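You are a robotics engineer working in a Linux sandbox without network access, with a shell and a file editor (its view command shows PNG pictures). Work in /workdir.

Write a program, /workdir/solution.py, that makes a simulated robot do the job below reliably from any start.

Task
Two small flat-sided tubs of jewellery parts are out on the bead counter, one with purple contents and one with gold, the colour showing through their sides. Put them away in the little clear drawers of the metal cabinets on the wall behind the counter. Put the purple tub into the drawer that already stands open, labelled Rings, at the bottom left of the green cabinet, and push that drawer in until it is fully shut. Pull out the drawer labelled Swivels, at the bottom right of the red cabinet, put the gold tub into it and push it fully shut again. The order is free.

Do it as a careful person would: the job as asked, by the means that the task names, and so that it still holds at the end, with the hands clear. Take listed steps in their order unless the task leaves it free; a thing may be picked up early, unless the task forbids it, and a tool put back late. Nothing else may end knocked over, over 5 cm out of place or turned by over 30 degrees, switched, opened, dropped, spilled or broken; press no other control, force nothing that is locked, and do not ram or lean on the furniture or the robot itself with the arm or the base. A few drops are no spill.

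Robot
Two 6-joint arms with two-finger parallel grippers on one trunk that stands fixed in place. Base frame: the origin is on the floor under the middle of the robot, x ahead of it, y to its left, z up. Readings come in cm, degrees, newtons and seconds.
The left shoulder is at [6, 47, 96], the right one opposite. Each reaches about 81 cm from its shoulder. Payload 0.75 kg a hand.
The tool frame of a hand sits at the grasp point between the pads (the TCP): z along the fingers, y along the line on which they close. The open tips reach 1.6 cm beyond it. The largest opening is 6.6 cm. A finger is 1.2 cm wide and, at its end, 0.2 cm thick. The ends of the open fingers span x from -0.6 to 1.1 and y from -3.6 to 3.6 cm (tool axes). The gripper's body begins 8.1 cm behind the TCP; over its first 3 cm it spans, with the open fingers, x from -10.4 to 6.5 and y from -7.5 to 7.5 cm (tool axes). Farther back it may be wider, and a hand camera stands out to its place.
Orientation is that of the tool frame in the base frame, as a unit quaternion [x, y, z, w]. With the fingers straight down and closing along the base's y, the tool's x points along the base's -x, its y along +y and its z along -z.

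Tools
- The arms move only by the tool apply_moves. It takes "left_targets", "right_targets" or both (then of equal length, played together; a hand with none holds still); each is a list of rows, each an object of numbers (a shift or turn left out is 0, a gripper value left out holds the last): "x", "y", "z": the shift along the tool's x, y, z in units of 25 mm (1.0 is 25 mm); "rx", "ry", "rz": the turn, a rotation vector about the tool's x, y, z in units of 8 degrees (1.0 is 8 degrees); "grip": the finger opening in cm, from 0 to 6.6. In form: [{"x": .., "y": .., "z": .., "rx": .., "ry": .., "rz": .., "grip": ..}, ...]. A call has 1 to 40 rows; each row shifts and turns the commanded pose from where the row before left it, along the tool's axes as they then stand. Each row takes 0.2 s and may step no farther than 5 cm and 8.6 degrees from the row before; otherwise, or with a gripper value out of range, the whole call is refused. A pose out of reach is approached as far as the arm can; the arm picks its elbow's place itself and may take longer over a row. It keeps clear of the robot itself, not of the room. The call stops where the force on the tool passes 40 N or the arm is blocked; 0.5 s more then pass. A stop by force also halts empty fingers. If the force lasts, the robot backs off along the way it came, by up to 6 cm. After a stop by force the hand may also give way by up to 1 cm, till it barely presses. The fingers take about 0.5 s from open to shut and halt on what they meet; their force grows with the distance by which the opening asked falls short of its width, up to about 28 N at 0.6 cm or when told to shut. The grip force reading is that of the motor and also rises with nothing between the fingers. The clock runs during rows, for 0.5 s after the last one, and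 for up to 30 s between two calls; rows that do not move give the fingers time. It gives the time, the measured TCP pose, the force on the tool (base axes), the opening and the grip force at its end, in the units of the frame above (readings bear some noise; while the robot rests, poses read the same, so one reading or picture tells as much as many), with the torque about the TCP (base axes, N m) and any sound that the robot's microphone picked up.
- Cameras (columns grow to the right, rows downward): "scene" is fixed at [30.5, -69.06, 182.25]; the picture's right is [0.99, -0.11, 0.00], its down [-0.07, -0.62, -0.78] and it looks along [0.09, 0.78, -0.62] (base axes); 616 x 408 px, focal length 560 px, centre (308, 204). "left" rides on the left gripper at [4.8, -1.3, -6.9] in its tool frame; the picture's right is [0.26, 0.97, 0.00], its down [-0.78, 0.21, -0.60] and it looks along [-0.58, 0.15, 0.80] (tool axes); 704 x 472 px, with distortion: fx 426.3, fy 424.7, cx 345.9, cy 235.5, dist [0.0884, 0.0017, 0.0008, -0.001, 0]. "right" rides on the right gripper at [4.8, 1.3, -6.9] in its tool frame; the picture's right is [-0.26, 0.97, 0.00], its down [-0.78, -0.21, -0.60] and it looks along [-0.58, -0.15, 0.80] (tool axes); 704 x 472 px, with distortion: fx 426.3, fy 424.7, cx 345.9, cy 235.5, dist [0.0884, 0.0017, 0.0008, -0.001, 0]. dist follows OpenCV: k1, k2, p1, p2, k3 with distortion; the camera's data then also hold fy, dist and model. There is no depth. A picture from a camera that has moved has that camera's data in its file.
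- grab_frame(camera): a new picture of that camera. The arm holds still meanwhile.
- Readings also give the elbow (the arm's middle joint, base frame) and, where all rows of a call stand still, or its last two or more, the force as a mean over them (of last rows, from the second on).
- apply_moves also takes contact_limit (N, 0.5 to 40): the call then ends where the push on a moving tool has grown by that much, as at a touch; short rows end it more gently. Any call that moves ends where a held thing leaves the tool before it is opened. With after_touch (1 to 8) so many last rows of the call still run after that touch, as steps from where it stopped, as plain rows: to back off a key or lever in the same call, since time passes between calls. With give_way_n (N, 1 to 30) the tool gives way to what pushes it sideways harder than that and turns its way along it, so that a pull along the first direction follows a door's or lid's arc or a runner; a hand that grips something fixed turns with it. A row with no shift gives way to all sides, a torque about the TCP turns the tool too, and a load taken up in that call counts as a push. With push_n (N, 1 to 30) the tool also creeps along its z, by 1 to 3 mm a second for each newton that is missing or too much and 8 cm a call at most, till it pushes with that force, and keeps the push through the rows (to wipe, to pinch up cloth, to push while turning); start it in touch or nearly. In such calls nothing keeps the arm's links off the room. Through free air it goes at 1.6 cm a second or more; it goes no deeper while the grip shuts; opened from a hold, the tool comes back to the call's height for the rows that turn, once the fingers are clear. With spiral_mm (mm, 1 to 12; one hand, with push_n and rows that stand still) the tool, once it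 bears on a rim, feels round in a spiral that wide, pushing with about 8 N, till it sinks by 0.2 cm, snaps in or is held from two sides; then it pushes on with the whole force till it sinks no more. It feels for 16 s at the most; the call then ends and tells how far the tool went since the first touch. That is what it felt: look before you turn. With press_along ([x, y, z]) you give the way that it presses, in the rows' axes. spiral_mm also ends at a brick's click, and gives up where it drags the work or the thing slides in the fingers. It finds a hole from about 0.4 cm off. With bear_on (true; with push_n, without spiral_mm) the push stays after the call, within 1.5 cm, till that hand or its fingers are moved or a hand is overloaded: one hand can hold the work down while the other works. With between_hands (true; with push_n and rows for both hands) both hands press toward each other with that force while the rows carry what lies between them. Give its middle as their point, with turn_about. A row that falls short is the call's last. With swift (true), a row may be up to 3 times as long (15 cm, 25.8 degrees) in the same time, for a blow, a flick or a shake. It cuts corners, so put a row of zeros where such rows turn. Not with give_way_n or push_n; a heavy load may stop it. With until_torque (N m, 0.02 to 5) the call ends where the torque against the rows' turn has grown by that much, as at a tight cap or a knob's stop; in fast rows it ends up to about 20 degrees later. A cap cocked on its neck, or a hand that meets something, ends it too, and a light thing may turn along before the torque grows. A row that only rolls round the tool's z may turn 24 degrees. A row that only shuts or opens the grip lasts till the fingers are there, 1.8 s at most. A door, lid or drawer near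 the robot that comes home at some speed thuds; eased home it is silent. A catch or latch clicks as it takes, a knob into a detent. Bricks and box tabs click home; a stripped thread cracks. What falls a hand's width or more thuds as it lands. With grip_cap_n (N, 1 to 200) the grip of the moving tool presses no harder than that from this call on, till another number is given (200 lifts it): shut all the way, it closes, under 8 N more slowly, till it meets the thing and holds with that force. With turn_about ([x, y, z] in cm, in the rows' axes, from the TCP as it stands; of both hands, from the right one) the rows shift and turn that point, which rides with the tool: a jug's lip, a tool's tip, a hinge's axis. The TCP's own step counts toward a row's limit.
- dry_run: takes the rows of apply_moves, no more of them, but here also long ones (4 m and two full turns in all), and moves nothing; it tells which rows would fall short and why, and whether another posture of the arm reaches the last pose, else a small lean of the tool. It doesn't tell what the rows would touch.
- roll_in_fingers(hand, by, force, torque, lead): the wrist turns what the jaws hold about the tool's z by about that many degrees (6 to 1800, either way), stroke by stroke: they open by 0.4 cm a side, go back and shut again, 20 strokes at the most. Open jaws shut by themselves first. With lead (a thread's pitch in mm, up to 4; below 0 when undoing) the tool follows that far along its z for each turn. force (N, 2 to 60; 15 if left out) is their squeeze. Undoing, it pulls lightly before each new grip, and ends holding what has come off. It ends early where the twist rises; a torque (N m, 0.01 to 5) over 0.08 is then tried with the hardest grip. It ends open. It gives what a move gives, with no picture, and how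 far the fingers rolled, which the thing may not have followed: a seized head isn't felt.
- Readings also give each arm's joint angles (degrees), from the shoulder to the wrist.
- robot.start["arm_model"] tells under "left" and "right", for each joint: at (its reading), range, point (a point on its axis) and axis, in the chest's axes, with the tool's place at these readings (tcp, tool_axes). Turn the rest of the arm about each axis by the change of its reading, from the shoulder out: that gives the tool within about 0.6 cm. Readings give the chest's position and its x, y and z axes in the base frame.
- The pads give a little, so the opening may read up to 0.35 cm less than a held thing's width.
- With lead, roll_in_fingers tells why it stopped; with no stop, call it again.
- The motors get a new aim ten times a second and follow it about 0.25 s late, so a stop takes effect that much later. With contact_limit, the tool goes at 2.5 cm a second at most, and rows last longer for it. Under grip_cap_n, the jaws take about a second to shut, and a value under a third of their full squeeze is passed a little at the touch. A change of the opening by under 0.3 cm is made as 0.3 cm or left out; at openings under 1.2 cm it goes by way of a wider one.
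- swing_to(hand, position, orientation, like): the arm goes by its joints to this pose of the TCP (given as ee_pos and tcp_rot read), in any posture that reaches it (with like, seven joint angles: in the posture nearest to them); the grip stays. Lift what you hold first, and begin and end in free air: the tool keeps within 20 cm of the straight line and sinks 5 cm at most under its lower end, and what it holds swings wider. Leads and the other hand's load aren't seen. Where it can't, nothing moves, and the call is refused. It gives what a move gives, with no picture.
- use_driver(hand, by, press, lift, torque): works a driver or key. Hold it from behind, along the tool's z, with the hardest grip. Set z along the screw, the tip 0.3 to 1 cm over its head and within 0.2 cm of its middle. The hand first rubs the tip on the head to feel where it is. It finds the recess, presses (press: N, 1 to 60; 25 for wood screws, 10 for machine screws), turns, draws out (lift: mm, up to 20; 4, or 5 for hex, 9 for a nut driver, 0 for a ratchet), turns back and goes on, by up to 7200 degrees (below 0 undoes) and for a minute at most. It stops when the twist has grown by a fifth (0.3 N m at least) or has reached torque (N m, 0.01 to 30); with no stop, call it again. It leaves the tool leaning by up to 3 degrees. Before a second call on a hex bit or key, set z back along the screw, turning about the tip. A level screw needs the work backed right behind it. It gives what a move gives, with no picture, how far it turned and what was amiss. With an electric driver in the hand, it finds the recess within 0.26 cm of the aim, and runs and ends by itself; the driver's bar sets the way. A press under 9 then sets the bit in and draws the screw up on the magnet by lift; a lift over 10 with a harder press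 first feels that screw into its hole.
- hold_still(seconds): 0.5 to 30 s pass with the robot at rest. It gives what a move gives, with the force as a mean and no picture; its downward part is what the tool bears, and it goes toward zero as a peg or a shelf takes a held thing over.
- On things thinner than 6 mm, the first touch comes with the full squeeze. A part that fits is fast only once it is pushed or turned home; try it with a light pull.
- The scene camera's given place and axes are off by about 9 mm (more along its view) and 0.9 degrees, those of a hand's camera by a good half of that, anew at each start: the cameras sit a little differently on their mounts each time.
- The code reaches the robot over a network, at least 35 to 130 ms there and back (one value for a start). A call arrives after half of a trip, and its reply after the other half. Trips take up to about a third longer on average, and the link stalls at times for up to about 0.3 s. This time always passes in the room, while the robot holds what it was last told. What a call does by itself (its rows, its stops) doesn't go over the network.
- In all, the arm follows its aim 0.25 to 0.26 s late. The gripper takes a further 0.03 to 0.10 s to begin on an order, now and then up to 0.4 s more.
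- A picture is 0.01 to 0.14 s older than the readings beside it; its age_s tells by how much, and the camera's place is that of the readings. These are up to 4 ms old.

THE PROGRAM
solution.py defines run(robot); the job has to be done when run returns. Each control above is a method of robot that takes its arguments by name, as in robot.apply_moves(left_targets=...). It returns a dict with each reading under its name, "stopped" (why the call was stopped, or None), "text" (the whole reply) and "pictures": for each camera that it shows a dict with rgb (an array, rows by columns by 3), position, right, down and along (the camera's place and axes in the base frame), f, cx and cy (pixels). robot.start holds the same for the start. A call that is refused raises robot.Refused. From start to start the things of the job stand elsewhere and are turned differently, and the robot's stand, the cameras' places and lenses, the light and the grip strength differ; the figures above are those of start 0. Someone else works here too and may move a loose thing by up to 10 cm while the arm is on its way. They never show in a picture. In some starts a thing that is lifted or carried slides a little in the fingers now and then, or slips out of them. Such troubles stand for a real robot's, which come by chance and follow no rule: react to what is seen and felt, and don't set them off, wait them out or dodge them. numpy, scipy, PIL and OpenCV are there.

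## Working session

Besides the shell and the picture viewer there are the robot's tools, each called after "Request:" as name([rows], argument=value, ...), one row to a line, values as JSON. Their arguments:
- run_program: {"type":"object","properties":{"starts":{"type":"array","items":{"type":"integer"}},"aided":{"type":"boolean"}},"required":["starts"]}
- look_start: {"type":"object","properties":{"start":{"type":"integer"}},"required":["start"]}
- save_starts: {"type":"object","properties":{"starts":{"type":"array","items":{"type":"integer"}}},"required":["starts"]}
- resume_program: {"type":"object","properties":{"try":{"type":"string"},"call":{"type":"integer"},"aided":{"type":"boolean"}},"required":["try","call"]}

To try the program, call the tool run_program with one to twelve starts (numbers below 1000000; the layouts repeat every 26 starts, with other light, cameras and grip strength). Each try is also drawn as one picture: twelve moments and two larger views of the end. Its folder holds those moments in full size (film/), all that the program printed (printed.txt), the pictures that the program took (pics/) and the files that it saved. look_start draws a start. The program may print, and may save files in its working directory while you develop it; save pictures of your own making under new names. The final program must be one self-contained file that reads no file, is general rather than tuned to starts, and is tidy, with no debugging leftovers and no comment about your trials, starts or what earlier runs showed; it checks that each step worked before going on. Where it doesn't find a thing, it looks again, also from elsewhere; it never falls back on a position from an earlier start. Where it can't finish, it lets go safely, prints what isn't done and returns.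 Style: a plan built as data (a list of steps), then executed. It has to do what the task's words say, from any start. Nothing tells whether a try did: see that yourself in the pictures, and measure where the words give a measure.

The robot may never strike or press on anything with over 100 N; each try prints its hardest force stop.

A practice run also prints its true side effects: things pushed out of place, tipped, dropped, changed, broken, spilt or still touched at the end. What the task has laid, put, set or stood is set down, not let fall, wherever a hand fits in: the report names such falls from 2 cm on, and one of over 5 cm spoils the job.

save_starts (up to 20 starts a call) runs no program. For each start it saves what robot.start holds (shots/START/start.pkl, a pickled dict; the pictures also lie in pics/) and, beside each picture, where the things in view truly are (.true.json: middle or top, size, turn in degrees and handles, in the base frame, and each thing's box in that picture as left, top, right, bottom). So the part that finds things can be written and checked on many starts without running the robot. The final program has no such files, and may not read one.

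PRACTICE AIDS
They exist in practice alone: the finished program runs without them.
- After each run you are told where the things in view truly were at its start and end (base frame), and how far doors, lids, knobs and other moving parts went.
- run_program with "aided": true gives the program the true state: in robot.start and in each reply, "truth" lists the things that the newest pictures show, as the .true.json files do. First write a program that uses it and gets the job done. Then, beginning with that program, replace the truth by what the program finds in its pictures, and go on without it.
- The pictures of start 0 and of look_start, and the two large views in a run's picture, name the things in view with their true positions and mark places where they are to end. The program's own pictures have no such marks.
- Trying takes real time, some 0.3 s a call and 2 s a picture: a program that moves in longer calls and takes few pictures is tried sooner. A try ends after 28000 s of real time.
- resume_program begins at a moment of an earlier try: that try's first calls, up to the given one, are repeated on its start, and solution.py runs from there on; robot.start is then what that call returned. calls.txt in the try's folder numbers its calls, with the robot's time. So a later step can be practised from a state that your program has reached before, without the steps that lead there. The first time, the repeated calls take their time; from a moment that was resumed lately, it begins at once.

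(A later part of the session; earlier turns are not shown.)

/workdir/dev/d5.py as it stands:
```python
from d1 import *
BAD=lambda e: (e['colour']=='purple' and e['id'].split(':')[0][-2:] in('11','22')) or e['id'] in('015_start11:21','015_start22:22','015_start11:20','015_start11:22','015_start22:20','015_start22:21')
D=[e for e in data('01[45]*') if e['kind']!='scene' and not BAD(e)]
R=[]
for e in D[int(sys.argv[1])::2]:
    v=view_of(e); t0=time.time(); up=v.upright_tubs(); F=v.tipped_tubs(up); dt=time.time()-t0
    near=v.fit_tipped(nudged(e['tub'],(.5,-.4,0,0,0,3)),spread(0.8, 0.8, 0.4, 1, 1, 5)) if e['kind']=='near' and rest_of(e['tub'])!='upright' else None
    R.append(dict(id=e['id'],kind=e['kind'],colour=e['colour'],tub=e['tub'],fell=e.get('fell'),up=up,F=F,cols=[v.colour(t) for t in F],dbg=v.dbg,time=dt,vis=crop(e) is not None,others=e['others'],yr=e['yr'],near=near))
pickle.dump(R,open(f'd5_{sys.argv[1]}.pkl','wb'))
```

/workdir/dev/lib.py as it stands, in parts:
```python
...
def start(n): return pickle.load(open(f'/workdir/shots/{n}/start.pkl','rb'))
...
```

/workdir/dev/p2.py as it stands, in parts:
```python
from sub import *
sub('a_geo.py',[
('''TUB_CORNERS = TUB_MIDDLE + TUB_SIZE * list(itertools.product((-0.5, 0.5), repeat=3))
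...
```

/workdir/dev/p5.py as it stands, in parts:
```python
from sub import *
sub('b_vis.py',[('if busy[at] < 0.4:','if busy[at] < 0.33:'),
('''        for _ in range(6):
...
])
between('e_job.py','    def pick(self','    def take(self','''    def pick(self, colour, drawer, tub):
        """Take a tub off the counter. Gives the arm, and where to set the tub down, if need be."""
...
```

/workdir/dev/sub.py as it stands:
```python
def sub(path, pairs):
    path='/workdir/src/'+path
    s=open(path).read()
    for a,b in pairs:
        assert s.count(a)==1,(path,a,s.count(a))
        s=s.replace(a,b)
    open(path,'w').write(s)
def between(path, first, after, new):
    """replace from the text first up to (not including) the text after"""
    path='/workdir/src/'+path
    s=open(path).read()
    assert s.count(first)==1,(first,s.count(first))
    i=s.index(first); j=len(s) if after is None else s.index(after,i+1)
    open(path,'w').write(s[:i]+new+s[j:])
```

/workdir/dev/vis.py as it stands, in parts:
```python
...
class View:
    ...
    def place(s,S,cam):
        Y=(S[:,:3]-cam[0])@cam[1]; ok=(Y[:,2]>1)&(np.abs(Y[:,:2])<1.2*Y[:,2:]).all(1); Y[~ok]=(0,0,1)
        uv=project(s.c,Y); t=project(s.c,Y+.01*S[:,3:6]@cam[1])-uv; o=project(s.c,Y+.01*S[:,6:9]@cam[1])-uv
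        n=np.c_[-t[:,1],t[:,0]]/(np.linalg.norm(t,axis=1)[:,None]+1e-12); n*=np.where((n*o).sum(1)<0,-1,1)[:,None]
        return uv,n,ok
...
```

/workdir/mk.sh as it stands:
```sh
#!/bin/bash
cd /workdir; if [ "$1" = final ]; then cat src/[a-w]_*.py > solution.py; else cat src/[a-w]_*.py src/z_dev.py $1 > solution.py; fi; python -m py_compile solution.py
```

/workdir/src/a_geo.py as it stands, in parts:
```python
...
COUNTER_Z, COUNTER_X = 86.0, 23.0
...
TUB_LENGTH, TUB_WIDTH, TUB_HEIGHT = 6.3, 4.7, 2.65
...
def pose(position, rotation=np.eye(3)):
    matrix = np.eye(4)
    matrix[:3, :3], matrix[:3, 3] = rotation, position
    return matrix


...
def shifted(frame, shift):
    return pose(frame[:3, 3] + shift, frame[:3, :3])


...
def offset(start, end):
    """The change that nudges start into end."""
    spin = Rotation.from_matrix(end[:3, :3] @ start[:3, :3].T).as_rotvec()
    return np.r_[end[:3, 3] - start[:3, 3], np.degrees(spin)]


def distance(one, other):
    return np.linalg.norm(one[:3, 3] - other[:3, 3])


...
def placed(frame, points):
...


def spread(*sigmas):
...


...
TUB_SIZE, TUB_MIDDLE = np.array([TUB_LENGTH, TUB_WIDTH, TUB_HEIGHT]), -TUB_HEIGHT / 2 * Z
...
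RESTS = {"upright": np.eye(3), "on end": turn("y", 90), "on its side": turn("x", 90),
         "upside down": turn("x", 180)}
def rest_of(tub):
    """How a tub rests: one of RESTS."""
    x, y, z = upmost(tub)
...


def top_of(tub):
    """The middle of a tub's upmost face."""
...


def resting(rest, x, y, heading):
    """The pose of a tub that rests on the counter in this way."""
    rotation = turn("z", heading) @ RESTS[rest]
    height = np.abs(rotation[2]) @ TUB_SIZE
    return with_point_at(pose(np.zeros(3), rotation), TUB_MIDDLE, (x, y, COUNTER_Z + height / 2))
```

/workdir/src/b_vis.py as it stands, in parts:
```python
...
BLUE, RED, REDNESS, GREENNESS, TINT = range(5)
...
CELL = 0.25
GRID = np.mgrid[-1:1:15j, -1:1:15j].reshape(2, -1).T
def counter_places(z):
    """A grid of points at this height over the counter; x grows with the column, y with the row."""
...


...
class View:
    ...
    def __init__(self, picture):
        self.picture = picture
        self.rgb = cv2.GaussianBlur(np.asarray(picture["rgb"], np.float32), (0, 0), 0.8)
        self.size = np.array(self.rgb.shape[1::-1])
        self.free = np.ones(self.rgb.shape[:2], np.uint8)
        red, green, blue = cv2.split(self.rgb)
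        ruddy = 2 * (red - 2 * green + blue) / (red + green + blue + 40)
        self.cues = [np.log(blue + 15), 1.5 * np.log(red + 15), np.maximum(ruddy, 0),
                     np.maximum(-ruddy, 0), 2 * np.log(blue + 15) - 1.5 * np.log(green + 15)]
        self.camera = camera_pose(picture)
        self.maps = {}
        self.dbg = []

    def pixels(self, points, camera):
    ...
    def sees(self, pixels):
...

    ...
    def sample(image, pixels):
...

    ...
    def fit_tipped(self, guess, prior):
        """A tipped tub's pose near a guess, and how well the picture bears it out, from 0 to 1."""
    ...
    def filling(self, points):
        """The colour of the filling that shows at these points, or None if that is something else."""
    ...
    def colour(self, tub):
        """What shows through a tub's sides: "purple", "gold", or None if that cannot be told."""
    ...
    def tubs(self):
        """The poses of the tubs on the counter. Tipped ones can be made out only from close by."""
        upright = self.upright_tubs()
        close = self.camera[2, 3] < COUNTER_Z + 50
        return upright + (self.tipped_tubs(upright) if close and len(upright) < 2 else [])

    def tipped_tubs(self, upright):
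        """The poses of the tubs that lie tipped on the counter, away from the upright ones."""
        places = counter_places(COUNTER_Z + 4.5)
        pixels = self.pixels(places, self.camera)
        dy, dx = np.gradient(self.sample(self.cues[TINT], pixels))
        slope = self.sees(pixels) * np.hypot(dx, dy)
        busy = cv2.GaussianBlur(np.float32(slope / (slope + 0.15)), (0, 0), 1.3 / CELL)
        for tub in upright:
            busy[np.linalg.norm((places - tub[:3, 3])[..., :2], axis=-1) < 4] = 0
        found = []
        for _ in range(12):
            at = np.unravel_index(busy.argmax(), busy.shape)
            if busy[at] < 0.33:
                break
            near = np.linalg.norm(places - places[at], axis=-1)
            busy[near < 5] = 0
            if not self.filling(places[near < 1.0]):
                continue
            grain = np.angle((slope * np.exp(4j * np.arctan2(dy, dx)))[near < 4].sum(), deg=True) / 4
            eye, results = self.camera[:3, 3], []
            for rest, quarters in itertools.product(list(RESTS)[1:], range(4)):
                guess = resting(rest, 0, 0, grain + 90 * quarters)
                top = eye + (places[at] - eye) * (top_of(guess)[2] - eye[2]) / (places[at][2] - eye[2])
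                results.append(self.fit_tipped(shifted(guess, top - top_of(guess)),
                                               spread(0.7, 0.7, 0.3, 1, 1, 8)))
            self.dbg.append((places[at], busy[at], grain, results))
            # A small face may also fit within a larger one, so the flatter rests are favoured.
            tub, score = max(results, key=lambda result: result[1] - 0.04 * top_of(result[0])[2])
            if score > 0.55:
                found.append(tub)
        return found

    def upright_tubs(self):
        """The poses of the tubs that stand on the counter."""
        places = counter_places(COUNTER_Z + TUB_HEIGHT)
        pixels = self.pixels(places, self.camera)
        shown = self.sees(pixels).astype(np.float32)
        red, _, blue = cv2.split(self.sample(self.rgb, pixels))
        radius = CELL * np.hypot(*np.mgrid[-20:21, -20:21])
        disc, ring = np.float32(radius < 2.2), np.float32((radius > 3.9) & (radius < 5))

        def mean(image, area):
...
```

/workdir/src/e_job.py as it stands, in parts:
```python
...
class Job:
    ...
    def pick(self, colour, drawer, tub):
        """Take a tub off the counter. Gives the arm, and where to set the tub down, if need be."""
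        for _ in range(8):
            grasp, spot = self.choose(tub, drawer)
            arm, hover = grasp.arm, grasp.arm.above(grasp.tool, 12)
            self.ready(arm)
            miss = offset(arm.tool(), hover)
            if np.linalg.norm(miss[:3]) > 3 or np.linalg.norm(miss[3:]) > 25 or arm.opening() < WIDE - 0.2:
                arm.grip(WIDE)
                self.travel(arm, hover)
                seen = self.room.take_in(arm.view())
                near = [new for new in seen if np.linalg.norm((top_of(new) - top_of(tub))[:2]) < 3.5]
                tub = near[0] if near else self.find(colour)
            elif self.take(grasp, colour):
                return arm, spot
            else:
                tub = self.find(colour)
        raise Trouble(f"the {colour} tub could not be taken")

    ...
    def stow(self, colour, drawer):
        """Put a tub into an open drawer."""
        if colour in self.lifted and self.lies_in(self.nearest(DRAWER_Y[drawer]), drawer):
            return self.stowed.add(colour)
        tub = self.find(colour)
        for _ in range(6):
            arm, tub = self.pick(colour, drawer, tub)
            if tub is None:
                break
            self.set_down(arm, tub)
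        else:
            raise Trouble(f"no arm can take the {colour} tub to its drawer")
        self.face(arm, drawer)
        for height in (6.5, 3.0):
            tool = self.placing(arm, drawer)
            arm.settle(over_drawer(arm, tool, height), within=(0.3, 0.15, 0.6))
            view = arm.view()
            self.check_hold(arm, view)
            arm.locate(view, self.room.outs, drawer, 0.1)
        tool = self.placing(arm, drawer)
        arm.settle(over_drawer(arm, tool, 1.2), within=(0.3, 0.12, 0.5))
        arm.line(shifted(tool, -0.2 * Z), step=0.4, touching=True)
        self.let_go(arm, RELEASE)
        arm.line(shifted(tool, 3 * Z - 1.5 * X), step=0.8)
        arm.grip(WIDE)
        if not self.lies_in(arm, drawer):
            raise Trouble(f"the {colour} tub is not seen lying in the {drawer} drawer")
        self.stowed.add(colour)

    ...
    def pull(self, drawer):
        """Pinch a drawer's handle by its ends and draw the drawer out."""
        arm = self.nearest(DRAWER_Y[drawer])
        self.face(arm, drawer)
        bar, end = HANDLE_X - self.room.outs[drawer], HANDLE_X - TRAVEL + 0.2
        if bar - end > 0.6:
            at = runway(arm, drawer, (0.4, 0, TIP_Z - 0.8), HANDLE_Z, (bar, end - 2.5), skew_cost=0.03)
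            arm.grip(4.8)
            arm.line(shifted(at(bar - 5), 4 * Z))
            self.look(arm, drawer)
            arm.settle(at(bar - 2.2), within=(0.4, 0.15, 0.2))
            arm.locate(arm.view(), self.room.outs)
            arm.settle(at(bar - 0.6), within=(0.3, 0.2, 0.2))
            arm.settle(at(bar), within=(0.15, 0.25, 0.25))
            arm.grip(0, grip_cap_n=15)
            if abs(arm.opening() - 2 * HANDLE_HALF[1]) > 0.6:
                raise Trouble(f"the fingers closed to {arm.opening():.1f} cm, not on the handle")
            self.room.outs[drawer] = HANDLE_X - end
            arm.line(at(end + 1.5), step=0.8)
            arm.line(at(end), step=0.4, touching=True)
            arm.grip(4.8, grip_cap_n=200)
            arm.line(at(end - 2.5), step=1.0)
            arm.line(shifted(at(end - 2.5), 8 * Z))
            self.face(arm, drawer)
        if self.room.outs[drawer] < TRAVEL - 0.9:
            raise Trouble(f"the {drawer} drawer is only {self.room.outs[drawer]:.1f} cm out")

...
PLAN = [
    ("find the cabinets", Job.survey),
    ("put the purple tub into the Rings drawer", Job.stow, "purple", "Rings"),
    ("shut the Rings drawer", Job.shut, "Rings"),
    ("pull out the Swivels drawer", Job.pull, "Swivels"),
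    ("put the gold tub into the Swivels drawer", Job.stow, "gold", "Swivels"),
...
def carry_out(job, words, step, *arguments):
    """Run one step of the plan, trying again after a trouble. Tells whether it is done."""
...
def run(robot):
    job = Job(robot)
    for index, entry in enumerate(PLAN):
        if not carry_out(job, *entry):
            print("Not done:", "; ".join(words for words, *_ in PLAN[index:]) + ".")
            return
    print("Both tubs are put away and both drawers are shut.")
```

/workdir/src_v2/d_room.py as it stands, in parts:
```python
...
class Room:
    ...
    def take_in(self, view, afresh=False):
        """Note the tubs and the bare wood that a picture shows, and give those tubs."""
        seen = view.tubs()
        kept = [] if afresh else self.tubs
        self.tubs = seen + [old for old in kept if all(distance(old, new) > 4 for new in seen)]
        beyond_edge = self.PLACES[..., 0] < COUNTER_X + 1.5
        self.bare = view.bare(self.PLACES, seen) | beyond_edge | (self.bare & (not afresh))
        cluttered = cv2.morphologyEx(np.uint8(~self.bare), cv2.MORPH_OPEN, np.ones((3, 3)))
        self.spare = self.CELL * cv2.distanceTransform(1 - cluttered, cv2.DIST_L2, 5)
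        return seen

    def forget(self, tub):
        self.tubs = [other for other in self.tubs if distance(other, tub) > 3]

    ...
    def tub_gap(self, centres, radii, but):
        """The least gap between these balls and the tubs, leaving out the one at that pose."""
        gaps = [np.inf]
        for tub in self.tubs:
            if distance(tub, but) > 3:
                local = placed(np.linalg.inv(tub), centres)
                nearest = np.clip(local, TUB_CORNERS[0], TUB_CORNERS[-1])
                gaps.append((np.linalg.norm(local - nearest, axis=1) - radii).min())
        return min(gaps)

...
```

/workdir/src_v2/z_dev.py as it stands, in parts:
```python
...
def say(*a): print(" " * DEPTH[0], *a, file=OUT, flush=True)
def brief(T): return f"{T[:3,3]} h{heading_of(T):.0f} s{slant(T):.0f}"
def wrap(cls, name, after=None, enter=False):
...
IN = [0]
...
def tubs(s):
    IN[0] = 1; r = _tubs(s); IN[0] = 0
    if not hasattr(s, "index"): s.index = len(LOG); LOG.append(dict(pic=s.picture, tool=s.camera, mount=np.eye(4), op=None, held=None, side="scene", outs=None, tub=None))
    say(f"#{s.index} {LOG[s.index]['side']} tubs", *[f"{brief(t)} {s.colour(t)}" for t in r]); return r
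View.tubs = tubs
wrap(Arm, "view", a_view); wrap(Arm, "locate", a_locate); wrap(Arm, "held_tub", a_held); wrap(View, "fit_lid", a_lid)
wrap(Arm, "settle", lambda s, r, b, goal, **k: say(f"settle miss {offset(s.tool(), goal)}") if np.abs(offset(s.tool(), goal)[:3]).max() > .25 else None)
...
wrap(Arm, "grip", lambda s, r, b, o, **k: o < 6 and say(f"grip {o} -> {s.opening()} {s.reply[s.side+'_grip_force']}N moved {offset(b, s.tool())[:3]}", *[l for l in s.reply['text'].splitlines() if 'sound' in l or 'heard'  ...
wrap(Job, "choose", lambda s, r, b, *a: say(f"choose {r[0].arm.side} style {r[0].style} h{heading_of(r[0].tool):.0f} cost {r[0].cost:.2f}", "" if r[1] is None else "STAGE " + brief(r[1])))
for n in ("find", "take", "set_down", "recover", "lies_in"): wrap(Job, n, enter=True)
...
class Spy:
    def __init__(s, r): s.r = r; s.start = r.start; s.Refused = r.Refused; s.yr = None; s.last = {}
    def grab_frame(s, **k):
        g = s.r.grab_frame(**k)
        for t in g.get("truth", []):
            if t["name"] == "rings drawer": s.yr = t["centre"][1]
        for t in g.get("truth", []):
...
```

```bash
cd /workdir/dev; export OMP_NUM_THREADS=1; cat > p6.py <<'E'
from sub import *
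between('b_vis.py','    def tipped_tubs(','    def upright_tubs(self):','''    def tipped_tubs(self, upright):
        """The poses of tipped tubs, sought where the tint is busy and no upright tub stands."""
        places = counter_places(COUNTER_Z + 4.5)
        pixels = self.pixels(places, self.camera)
        dy, dx = np.gradient(self.sample(self.cues[TINT], pixels))
        slope = self.sees(pixels) * np.hypot(dx, dy)
        busy = cv2.GaussianBlur(np.float32(slope / (slope + 0.15)), (0, 0), 1.3 / CELL)
        found = []
        for _ in range(10):
            at = np.unravel_index(busy.argmax(), busy.shape)
            if busy[at] < 0.38 or len(upright + found) == 2:
                break
            near = np.linalg.norm(places - places[at], axis=-1)
            busy[near < 5] = 0
            filled = [place for place in places[at] + np.array([0 * X, X, Y, -X, -Y])
                      if self.filling(place + 0.7 * GRID @ (X, Y))]
            if filled and all(apart(tub, pose(places[at] + TUB_HEIGHT / 2 * Z)) > 4 for tub in upright + found):
                grain = np.angle((slope * np.exp(4j * np.arctan2(dy, dx)))[near < 4].sum(), deg=True) / 4
                found += self.tipped_at(np.mean(filled, axis=0), grain)
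        return found

    def tipped_at(self, place, grain):
        """A list of the tipped tub, if any, whose top is seen toward this place along this grain."""
        eye, results = self.camera[:3, 3], []
        for rest, quarters in itertools.product(list(RESTS)[1:], range(4)):
            guess = resting(rest, 0, 0, grain + 90 * quarters)
            top = eye + (place - eye) * (top_of(guess)[2] - eye[2]) / (place[2] - eye[2])
            results.append(self.fit_tipped(shifted(guess, top - top_of(guess)), spread(0.7, 0.7, 0.3, 1, 1, 8)))
        self.dbg.append((place, 0, grain, results))
        # A small face may also fit within a larger one, so the flatter rests are favoured.
        tub, score = max(results, key=lambda result: result[1] - 0.04 * top_of(result[0])[2])
        return [tub] if score > 0.55 else []

''')
sub('b_vis.py',[('apart(tub, pose(places[at] + TUB_HEIGHT / 2 * Z))','apart(tub, pose(places[at]))'),
('if close and len(upright) < 2 else','if close else')])
sub('a_geo.py',[('''def resting(rest''','''def apart(tub, other):
    """How far apart the middles of two tubs are along the counter."""
    return np.linalg.norm((placed(tub, TUB_MIDDLE) - placed(other, TUB_MIDDLE))[:2])


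def resting(rest''')])
sub('e_job.py',[('if np.linalg.norm((top_of(new) - top_of(tub))[:2]) < 3.5]','if apart(new, tub) < 3.5]')])
sub('d_room.py',[('all(distance(old, new) > 4 for','all(apart(old, new) > 4 for'),('if distance(other, tub) > 3]','if apart(other, tub) > 3]'),('if distance(tub, but) > 3:','if apart(tub, but) > 3:')])
sub('z_dev.py',[('f"{brief(t)} {s.colour(t)}" for t in r','f"{brief(t)} {rest_of(t)} {s.colour(t)}" for t in r'),
('wrap(Arm, "view", a_view)','''wrap(View, "fit_tipped", lambda s, r, b, *a: IN[0] or say(f"#{getattr(s,'index','')} tipped {r[1]:.2f} at {brief(r[0])} change {offset(a[0], r[0])}"))
wrap(Arm, "view", a_view)'''),
('''"" if r[1] is None else "STAGE " + brief(r[1])''','''"" if r[1] is None else "STAGE " + rest_of(r[1]) + brief(r[1])''')])
E
python p6.py; (python d5.py 0 & python d5.py 1; wait); python d6.py; cd ..; ./mk.sh
```

```text
time 2.752286144810864
0:19   ne g end ok 0.52 true 0.52 grain 1
11:2   se g end FP [48.75 30.97 87.39] upside down 0.4
11:3   se g end WRONG on end 0.72 true 0.50 grain 11
18:2   se g end F WRONG on its side 0.44 true -1.00 grain -4
28:3   se g end FP [48.25 34.8  89.21] on end 0.4
94 [[ 0.52 -0.02  0.  ]
 [ 0.67  0.08  0.  ]
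 [ 0.76  0.23  0.  ]
 [ 0.86  0.41  0.  ]]
```

Request:
resume_program(try="012_start11", call=22, aided=true)

```text
start 11: the program crashed; ended at 56 s after 0 calls; force stops 0; side effects: none; picture: runs/016_start11/film.png
truly, at the start (base frame, cm): rings tub middle [30.4, -16.0, 87.4], turned 86.0 degrees; rings compartment top [59.6, -22.8, 98.8], turned -90.0 degrees; rings drawer middle [61.4, -22.8, 100.4], slid to 11.5 (shut 0.0, open 11.5); swivels drawer middle [72.9, -8.8, 100.4], slid to 0.0 (shut 0.0, open 11.5); swivels tub middle [27.8, -8.0, 87.4], turned 162.0 degrees; spare jar cap middle [38.0, 51.0, 94.1], turned -90.0 degrees; spare jar middle [38.0, 51.0, 90.2], turned -90.0 degrees; glass gravel jar cap middle [38.0, 63.0, 94.1], turned -90.0 degrees; kettle lid middle [41.1, -53.5, 107.5], turned to -0.0 degrees (shut 0.0, open 82.0); glass gravel jar middle [38.0, 63.0, 90.2], turned -90.0 degrees; measuring jug middle [51.5, 65.0, 93.2], turned 0.0 degrees; bead jar cap middle [38.0, 75.0, 94.1], turned -90.0 degrees; sequin bowl middle [50.3, 33.0, 88.8], turned 0.0 degrees; bead jar middle [38.0, 75.0, 90.2], turned -90.0 degrees; fish tub middle [70.1, -31.0, 120.1], turned -89.0 degrees; suckers tub middle [70.1, -22.8, 126.7], turned -95.0 degrees
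truly, at the end (base frame, cm): rings tub middle [36.2, -24.4, 88.3], turned 112.0 degrees; rings compartment top [59.6, -22.8, 98.8], turned -90.0 degrees; rings drawer middle [61.4, -22.8, 100.4], slid to 11.5 (shut 0.0, open 11.5); swivels drawer middle [72.9, -8.8, 100.4], slid to 0.0 (shut 0.0, open 11.5); swivels tub middle [27.8, -8.0, 87.4], turned 162.0 degrees; snow tub middle [70.1, -22.8, 113.5], turned -90.0 degrees; labels tub middle [70.1, -31.0, 106.9], turned -93.0 degrees; snow drawer middle [72.9, -22.8, 113.6], slid to -0.0 (shut 0.0, open 11.5); fish tub middle [70.1, -31.0, 120.1], turned -89.0 degrees; spare jar cap middle [38.0, 51.0, 94.1], turned -90.0 degrees; wax drawer middle [72.9, -22.8, 107.0], slid to 0.0 (shut 0.0, open 11.5); crowns drawer middle [72.9, -22.8, 120.2], slid to 0.0 (shut 0.0, open 11.5); suns drawer middle [72.9, -31.0, 113.6], slid to 0.0 (shut 0.0, open 11.5); suckers tub middle [70.1, -22.8, 126.7], turned -95.0 degrees; tabs tub middle [70.1, -8.8, 113.5], turned -89.0 degrees; labels drawer middle [72.9, -31.0, 107.0], slid to 0.0 (shut 0.0, open 11.5)
truly, parts that move: rings drawer slides from 0 (shut) to 115 (open) mm: 115 at the start, 115 to 115 on the way, 115 at the end; swivels drawer slides from 0 (shut) to 115 (open) mm: 0 at the start, 0 to 0 on the way, 0 at the end; kettle lid turns from 0 (shut) to 82 (open) degrees: -0 at the start, -0 to -0 on the way, -0 at the end; snow drawer slides from 0 (shut) to 115 (open) mm: -0 at the start, -0 to -0 on the way, -0 at the end; wax drawer slides from 0 (shut) to 115 (open) mm: 0 at the start, 0 to 0 on the way, 0 at the end; crowns drawer slides from 0 (shut) to 115 (open) mm: 0 at the start, 0 to 0 on the way, 0 at the end; suns drawer slides from 0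 (shut) to 115 (open) mm: 0 at the start, 0 to 0 on the way, 0 at the end; labels drawer slides from 0 (shut) to 115 (open) mm: 0 at the start, 0 to 0 on the way, 0 at the end
Traceback (most recent call last):
  File "solution.py", line 1617, in run
    try: _run(Spy(robot))
         ~~~~^^^^^^^^^^^^
  File "solution.py", line 1539, in run
    job = Job(robot)
  File "solution.py", line 1142, in __init__
    self.arms = [Arm(robot, side) for side in ("left", "right")]
                 ~~~^^^^^^^^^^^^^
  File "solution.py", line 704, in __init__
    self.mount = np.linalg.inv(self.reading()) @ camera_pose(robot.start["pictures"][side])
                                                             ~~~~~~~~~~~~~~~~~~~~~~~^^^^^^
KeyError: 'left'
```

```bash
cd /workdir/dev; python - <<'E'
from sub import *
sub('z_dev.py',[('''    def __init__(s, r): s.r = r; s.start = r.start; s.Refused = r.Refused; s.yr = None; s.last = {}
''','''    def __init__(s, r):
        s.r = r; s.start = r.start; s.Refused = r.Refused; s.yr = None; s.last = {}
        for c in ("left", "right"):
            if c not in s.start["pictures"]: s.start["pictures"].update(r.grab_frame(camera=c)["pictures"])
''')])
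E
cd ..; ./mk.sh
```

```text
(no output)
```

Request:
resume_program(try="012_start11", call=22, aided=true)

```text
start 11: the program ran to its end; ended at 328 s after 140 calls; force stops 1, the hardest at 40 N; side effects: none; picture: runs/017_start11/film.png
truly, at the start (base frame, cm): rings tub middle [30.4, -16.0, 87.4], turned 86.0 degrees; rings compartment top [59.6, -22.8, 98.8], turned -90.0 degrees; rings drawer middle [61.4, -22.8, 100.4], slid to 11.5 (shut 0.0, open 11.5); swivels drawer middle [72.9, -8.8, 100.4], slid to 0.0 (shut 0.0, open 11.5); swivels tub middle [27.8, -8.0, 87.4], turned 162.0 degrees; spare jar cap middle [38.0, 51.0, 94.1], turned -90.0 degrees; spare jar middle [38.0, 51.0, 90.2], turned -90.0 degrees; glass gravel jar cap middle [38.0, 63.0, 94.1], turned -90.0 degrees; kettle lid middle [41.1, -53.5, 107.5], turned to -0.0 degrees (shut 0.0, open 82.0); glass gravel jar middle [38.0, 63.0, 90.2], turned -90.0 degrees; measuring jug middle [51.5, 65.0, 93.2], turned 0.0 degrees; bead jar cap middle [38.0, 75.0, 94.1], turned -90.0 degrees; sequin bowl middle [50.3, 33.0, 88.8], turned 0.0 degrees; bead jar middle [38.0, 75.0, 90.2], turned -90.0 degrees; fish tub middle [70.1, -31.0, 120.1], turned -89.0 degrees; suckers tub middle [70.1, -22.8, 126.7], turned -95.0 degrees
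truly, at the end (base frame, cm): rings drawer middle [72.9, -22.8, 100.4], slid to -0.0 (shut 0.0, open 11.5); swivels drawer middle [72.9, -8.8, 100.4], slid to -0.0 (shut 0.0, open 11.5); swivels tub middle [69.8, -9.0, 100.3], turned -89.0 degrees; spare jar cap middle [38.0, 51.0, 94.1], turned -90.0 degrees; spare jar middle [38.0, 51.0, 90.2], turned -90.0 degrees; glass gravel jar cap middle [38.0, 63.0, 94.1], turned -90.0 degrees; kettle middle [41.0, -56.3, 97.4], turned -90.0 degrees; glass gravel jar middle [38.0, 63.0, 90.2], turned -90.0 degrees; kettle base middle [41.0, -53.2, 87.1], turned -90.0 degrees; measuring jug middle [51.5, 65.0, 93.2], turned 0.0 degrees; bead jar cap middle [38.0, 75.0, 94.1], turned -90.0 degrees; sequin bowl middle [50.3, 33.0, 88.8], turned 0.0 degrees; paws tub middle [70.1, -47.4, 126.7], turned -91.0 degrees; boats tub middle [70.1, -39.2, 120.1], turned -92.0 degrees; noses tub middle [70.1, -39.2, 126.7], turned -90.0 degrees; clouds tub middle [70.1, -39.2, 113.5], turned -94.0 degrees
truly, parts that move: rings drawer slides from 0 (shut) to 115 (open) mm: 115 at the start, -0 to 115 on the way, -0 at the end; swivels drawer slides from 0 (shut) to 115 (open) mm: 0 at the start, 0 to 114 on the way, -0 at the end; kettle lid turns from 0 (shut) to 82 (open) degrees: -0 at the start, -0 to -0 on the way, -0 at the end; snow drawer slides from 0 (shut) to 115 (open) mm: -0 at the start, -0 to -0 on the way, -0 at the end; wax drawer slides from 0 (shut) to 115 (open) mm: 0 at the start, 0 to 0 on the way, 0 at the end; crowns drawer slides from 0 (shut) to 115 (open) mm: 0 at the start, 0 to 0 on the way, 0 at the end; suns drawer slides from 0 (shut) to 115 (open) mm: 0 at the start, 0 to 0 on the way, 0 at the end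; fish drawer slides from 0 (shut) to 115 (open) mm: 0 at the start, 0 to 0 on the way, 0 at the end
Both tubs are put away and both drawers are shut.
```

```bash
cd /workdir; d=$(ls -d runs/* | tail -1); grep -v "settle miss\|locate" $d/dev.txt | cut -c1-170 | head -90
```

```text
 > survey
     TRUE rings tub [36.2 -1.6 88.3] yaw 112.0 tilt 90
     TRUE rings drawer 11.5
     TRUE swivels drawer 0.0
     TRUE swivels tub [27.8 14.8 87.4] yaw 162.0 tilt 0
 > stow purple Rings
  > find purple
   #0 scene tubs [27.78 14.77 88.48] h72 s0 upright gold
   #2 right tubs [27.93 14.86 88.43] h72 s0 upright gold [34.95 -2.03 88.34] h-71 s90 on its side purple
  choose right style (32, -0.8) h-71 cost 0.26 STAGE on end[38.67 12.   89.15] h180 s90
  #3 right tubs [27.78 14.46 88.73] h72 s0 upright gold [34.76 -2.24 88.42] h-72 s90 on its side purple
  choose right style (44, -0.8) h-72 cost 0.01 STAGE on end[38.67 16.   89.15] h180 s90
  > take purple
   #4 tipped 0.75 at [34.79 -2.19 88.35] h-72 s90 change [ 0.04  0.05 -0.08 -0.   -0.   -0.03]
   grip 0 -> 2.64 32.6N moved [ 0.07 -0.09 -0.03]
  > set_down right
   touch miss [-0.03 -0.09 -0.27 -0.34  0.    0.38] F [5.5, 0.9, 8.3] tip [40.05 15.01 90.92] tub [38.72 16.12 88.94] h90 s90 low 85.77
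  choose right style (38, -0.8) h-0 cost 0.09 STAGE upright[40.   16.   88.65] h90 s0
     TRUE rings tub [40.3 16.1 89.1] yaw -90.0 tilt 90
  #5 right tubs [27.8  14.76 88.41] h72 s0 upright gold [38.91 15.97 89.18] h135 s90 on end purple
  choose right style (44, -0.8) h0 cost 0.02 STAGE upright[30.    4.   88.65] h180 s0
  > take purple
   #6 tipped 0.84 at [38.86 16.01 89.16] h135 s90 change [-0.05  0.04 -0.02 -0.    0.   -0.21]
   grip 0 -> 4.58 32.7N moved [ 0.05 -0.   -0.05]
  > set_down right
      TRUE rings tub [30.5  4.3 99.7] yaw -89.0 tilt 3
   #7 held n63 0.79 change [-0.26 -0.07  0.52 -0.7   0.26  0.08] op 4.58
   touch miss [ 0.06  0.09 -0.39  0.35  0.03  0.04] F [7.4, 1.9, 13.2] tip [32.29  3.87 88.04] tub [30.49  3.84 88.71] h180 s0 low 86.04
  choose right style (5, 1.0) h-0 cost 1.83 
     TRUE rings tub [30.6  3.9 87.4] yaw -90.0 tilt 0
  #8 right tubs [30.53  3.84 88.44] h-0 s0 upright None
  choose right style (5, 1.0) h-0 cost 1.79 
  > take purple
   #9 lid n86 1.00 change [-0.    0.    0.06 -0.29  0.73  0.22] at [30.53  3.85 88.5 ] h-0 s1
   grip 0 -> 4.58 32.8N moved [-0.01  0.02 -0.12]
      TRUE rings tub [30.2  3.9 99.8] yaw -91.0 tilt 0
   #10 held n70 1.00 change [-0.05  0.   -0.01 -0.28 -1.5   0.41] op 4.58
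     TRUE rings tub [ 50.2  -0.2 110.9] yaw -91.0 tilt 61
     TRUE rings tub [ 58.3  -0.1 108.3] yaw -90.0 tilt 44
  #12 held n65 0.93 change [-0.01 -0.01  0.03 -0.06  0.4   0.16] op 4.58
     TRUE rings tub [ 58.7   0.2 105.1] yaw -90.0 tilt 45
  #13 held n65 0.92 change [-0.04  0.01  0.07  0.05 -0.7   0.07] op 4.58
  touch miss [-0.21  0.05 -0.14  0.16  0.42 -0.11] F [5.2, 3.5, 11.3] tip [ 60.16  -0.05 103.19] tub [ 58.    -0.03 102.82] h-1 s41 low 98.74
  grip 5.2 -> 4.77 0.0N moved [0.   0.04 0.07]
  > lies_in right Rings
      TRUE rings tub [ 59.4   0.  100.3] yaw -93.0 tilt 0
   #14 lid n86 1.00 change [-0.81  0.04 -0.13 -0.68 -1.35 -3.21] at [ 59.53   0.04 101.32] h-3 s2
 > shut Rings
  grip 0 -> 0.0 23.2N moved [ 0.02  0.01 -0.11]
  touch miss [ 0.24  0.05  0.08 -0.22 -0.42  0.58] F [-23.4, -11.9, -3.3] tip [ 65.29  -0.06 102.03]
     TRUE rings tub [ 70.9   0.  100.3] yaw -93.0 tilt 0
     TRUE rings drawer -0.0
 > pull Swivels
  grip 4.8 -> 4.81 0.1N moved [0.   0.07 0.22]
  grip 0 -> 2.98 12.8N moved [ 0.1  -0.09 -0.01]
  touch miss [ 0.03 -0.04  0.02  0.17  0.26 -0.29] F [13.6, 18.2, 0.1] tip [53.35 14.04 99.43]
  grip 4.8 -> 4.79 0.1N moved [-0.01 -0.17 -0.09]
     TRUE swivels drawer 11.4
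 > stow gold Swivels
  > find gold
   #21 scene tubs [27.79 14.67 88.62] h72 s0 upright gold
  choose right style (5, 1.0) h-108 cost 1.93 
  #22 right tubs [27.67 14.8  88.55] h72 s0 upright None
  choose right style (5, 1.0) h-108 cost 1.86 
  > take gold
   #23 lid n86 1.00 change [-0.05  0.01  0.08  0.17  0.08 -0.12] at [27.62 14.81 88.63] h72 s0
   grip 0 -> 4.58 32.9N moved [-0.05  0.04 -0.07]
      TRUE swivels tub [27.5 14.7 99.5] yaw 162.0 tilt 3
   #24 held n71 1.00 change [-0.14  0.09  0.25 -0.43  2.39  0.3 ] op 4.58
     TRUE swivels tub [ 50.8  14.  111.1] yaw -91.0 tilt 65
     TRUE swivels tub [ 58.6  14.2 108.4] yaw -90.0 tilt 57
  #26 held n71 0.97 change [-0.32  0.02  0.23 -0.03  3.24 -0.01] op 4.58
     TRUE swivels tub [ 58.6  14.1 105.1] yaw -90.0 tilt 52
  #27 held n68 0.92 change [-0.05  0.02  0.08  0.13 -0.71  0.08] op 4.58
  touch miss [-0.11  0.11 -0.1  -0.26 -0.14  0.09] F [19.5, 21.6, 10.6] tip [ 59.8   13.93 103.85] tub [ 57.81  13.84 102.81] h-178 s47 low 98.69
  grip 5.2 -> 5.19 0.0N moved [ 0.01 -0.04 -0.02]
  > lies_in right Swivels
      TRUE swivels drawer 11.29
      TRUE swivels tub [ 58.6  13.8 100.3] yaw -89.0 tilt 0
   #28 lid n68 0.79 change [-1.71 -0.14 -0.21 -0.17  0.15  0.78] at [ 58.86  13.86 101.24] h1 s0
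 > shut Swivels
  grip 0 -> 0.0 25.6N moved [ 0.05 -0.01 -0.06]
  STOP stopped in row 14 (right hand): the force on the tool passed its limit at 40 N (the readings are from after the stop); the commanded pose is now the m [0.1, -0.4, 
  touch miss [ 0.34  0.17 -0.11 -0.18 -0.27  1.1 ] F [-3.7, -2.5, -1.5] tip [ 65.32  13.81 102.17]
     TRUE swivels drawer -0.0
     TRUE swivels tub [ 69.8  13.8 100.3] yaw -89.0 tilt 0
 > rest
```

```bash
cd /workdir/dev; python - <<'E'
from sub import *
sub('e_job.py',[('''        """Put a tub into an open drawer."""
''','''        """Put a tub into a drawer, after making sure that it stands fully open."""
        self.pull(drawer)
'''),
('''        """Pinch a drawer's handle by its ends and draw the drawer out."""''','''        """Pinch a drawer's handle by its ends and draw the drawer out, unless it is out."""'''),
('''            print("Not done:", "; ".join(words for words, *_ in PLAN[index:]) + ".")
            return
''','''            clear = entry is not PLAN[-1] and carry_out(job, *PLAN[-1])
            left = PLAN[index:-1] if clear else PLAN[index:]
            print("Not done:", "; ".join(words for words, *_ in left) + ".")
            return
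''')])
sub('b_vis.py',[('        self.dbg = []\n',''),('        self.dbg.append((place, 0, grain, results))\n','')])
E
cd ..; ./mk.sh
```

```text
(no output)
```

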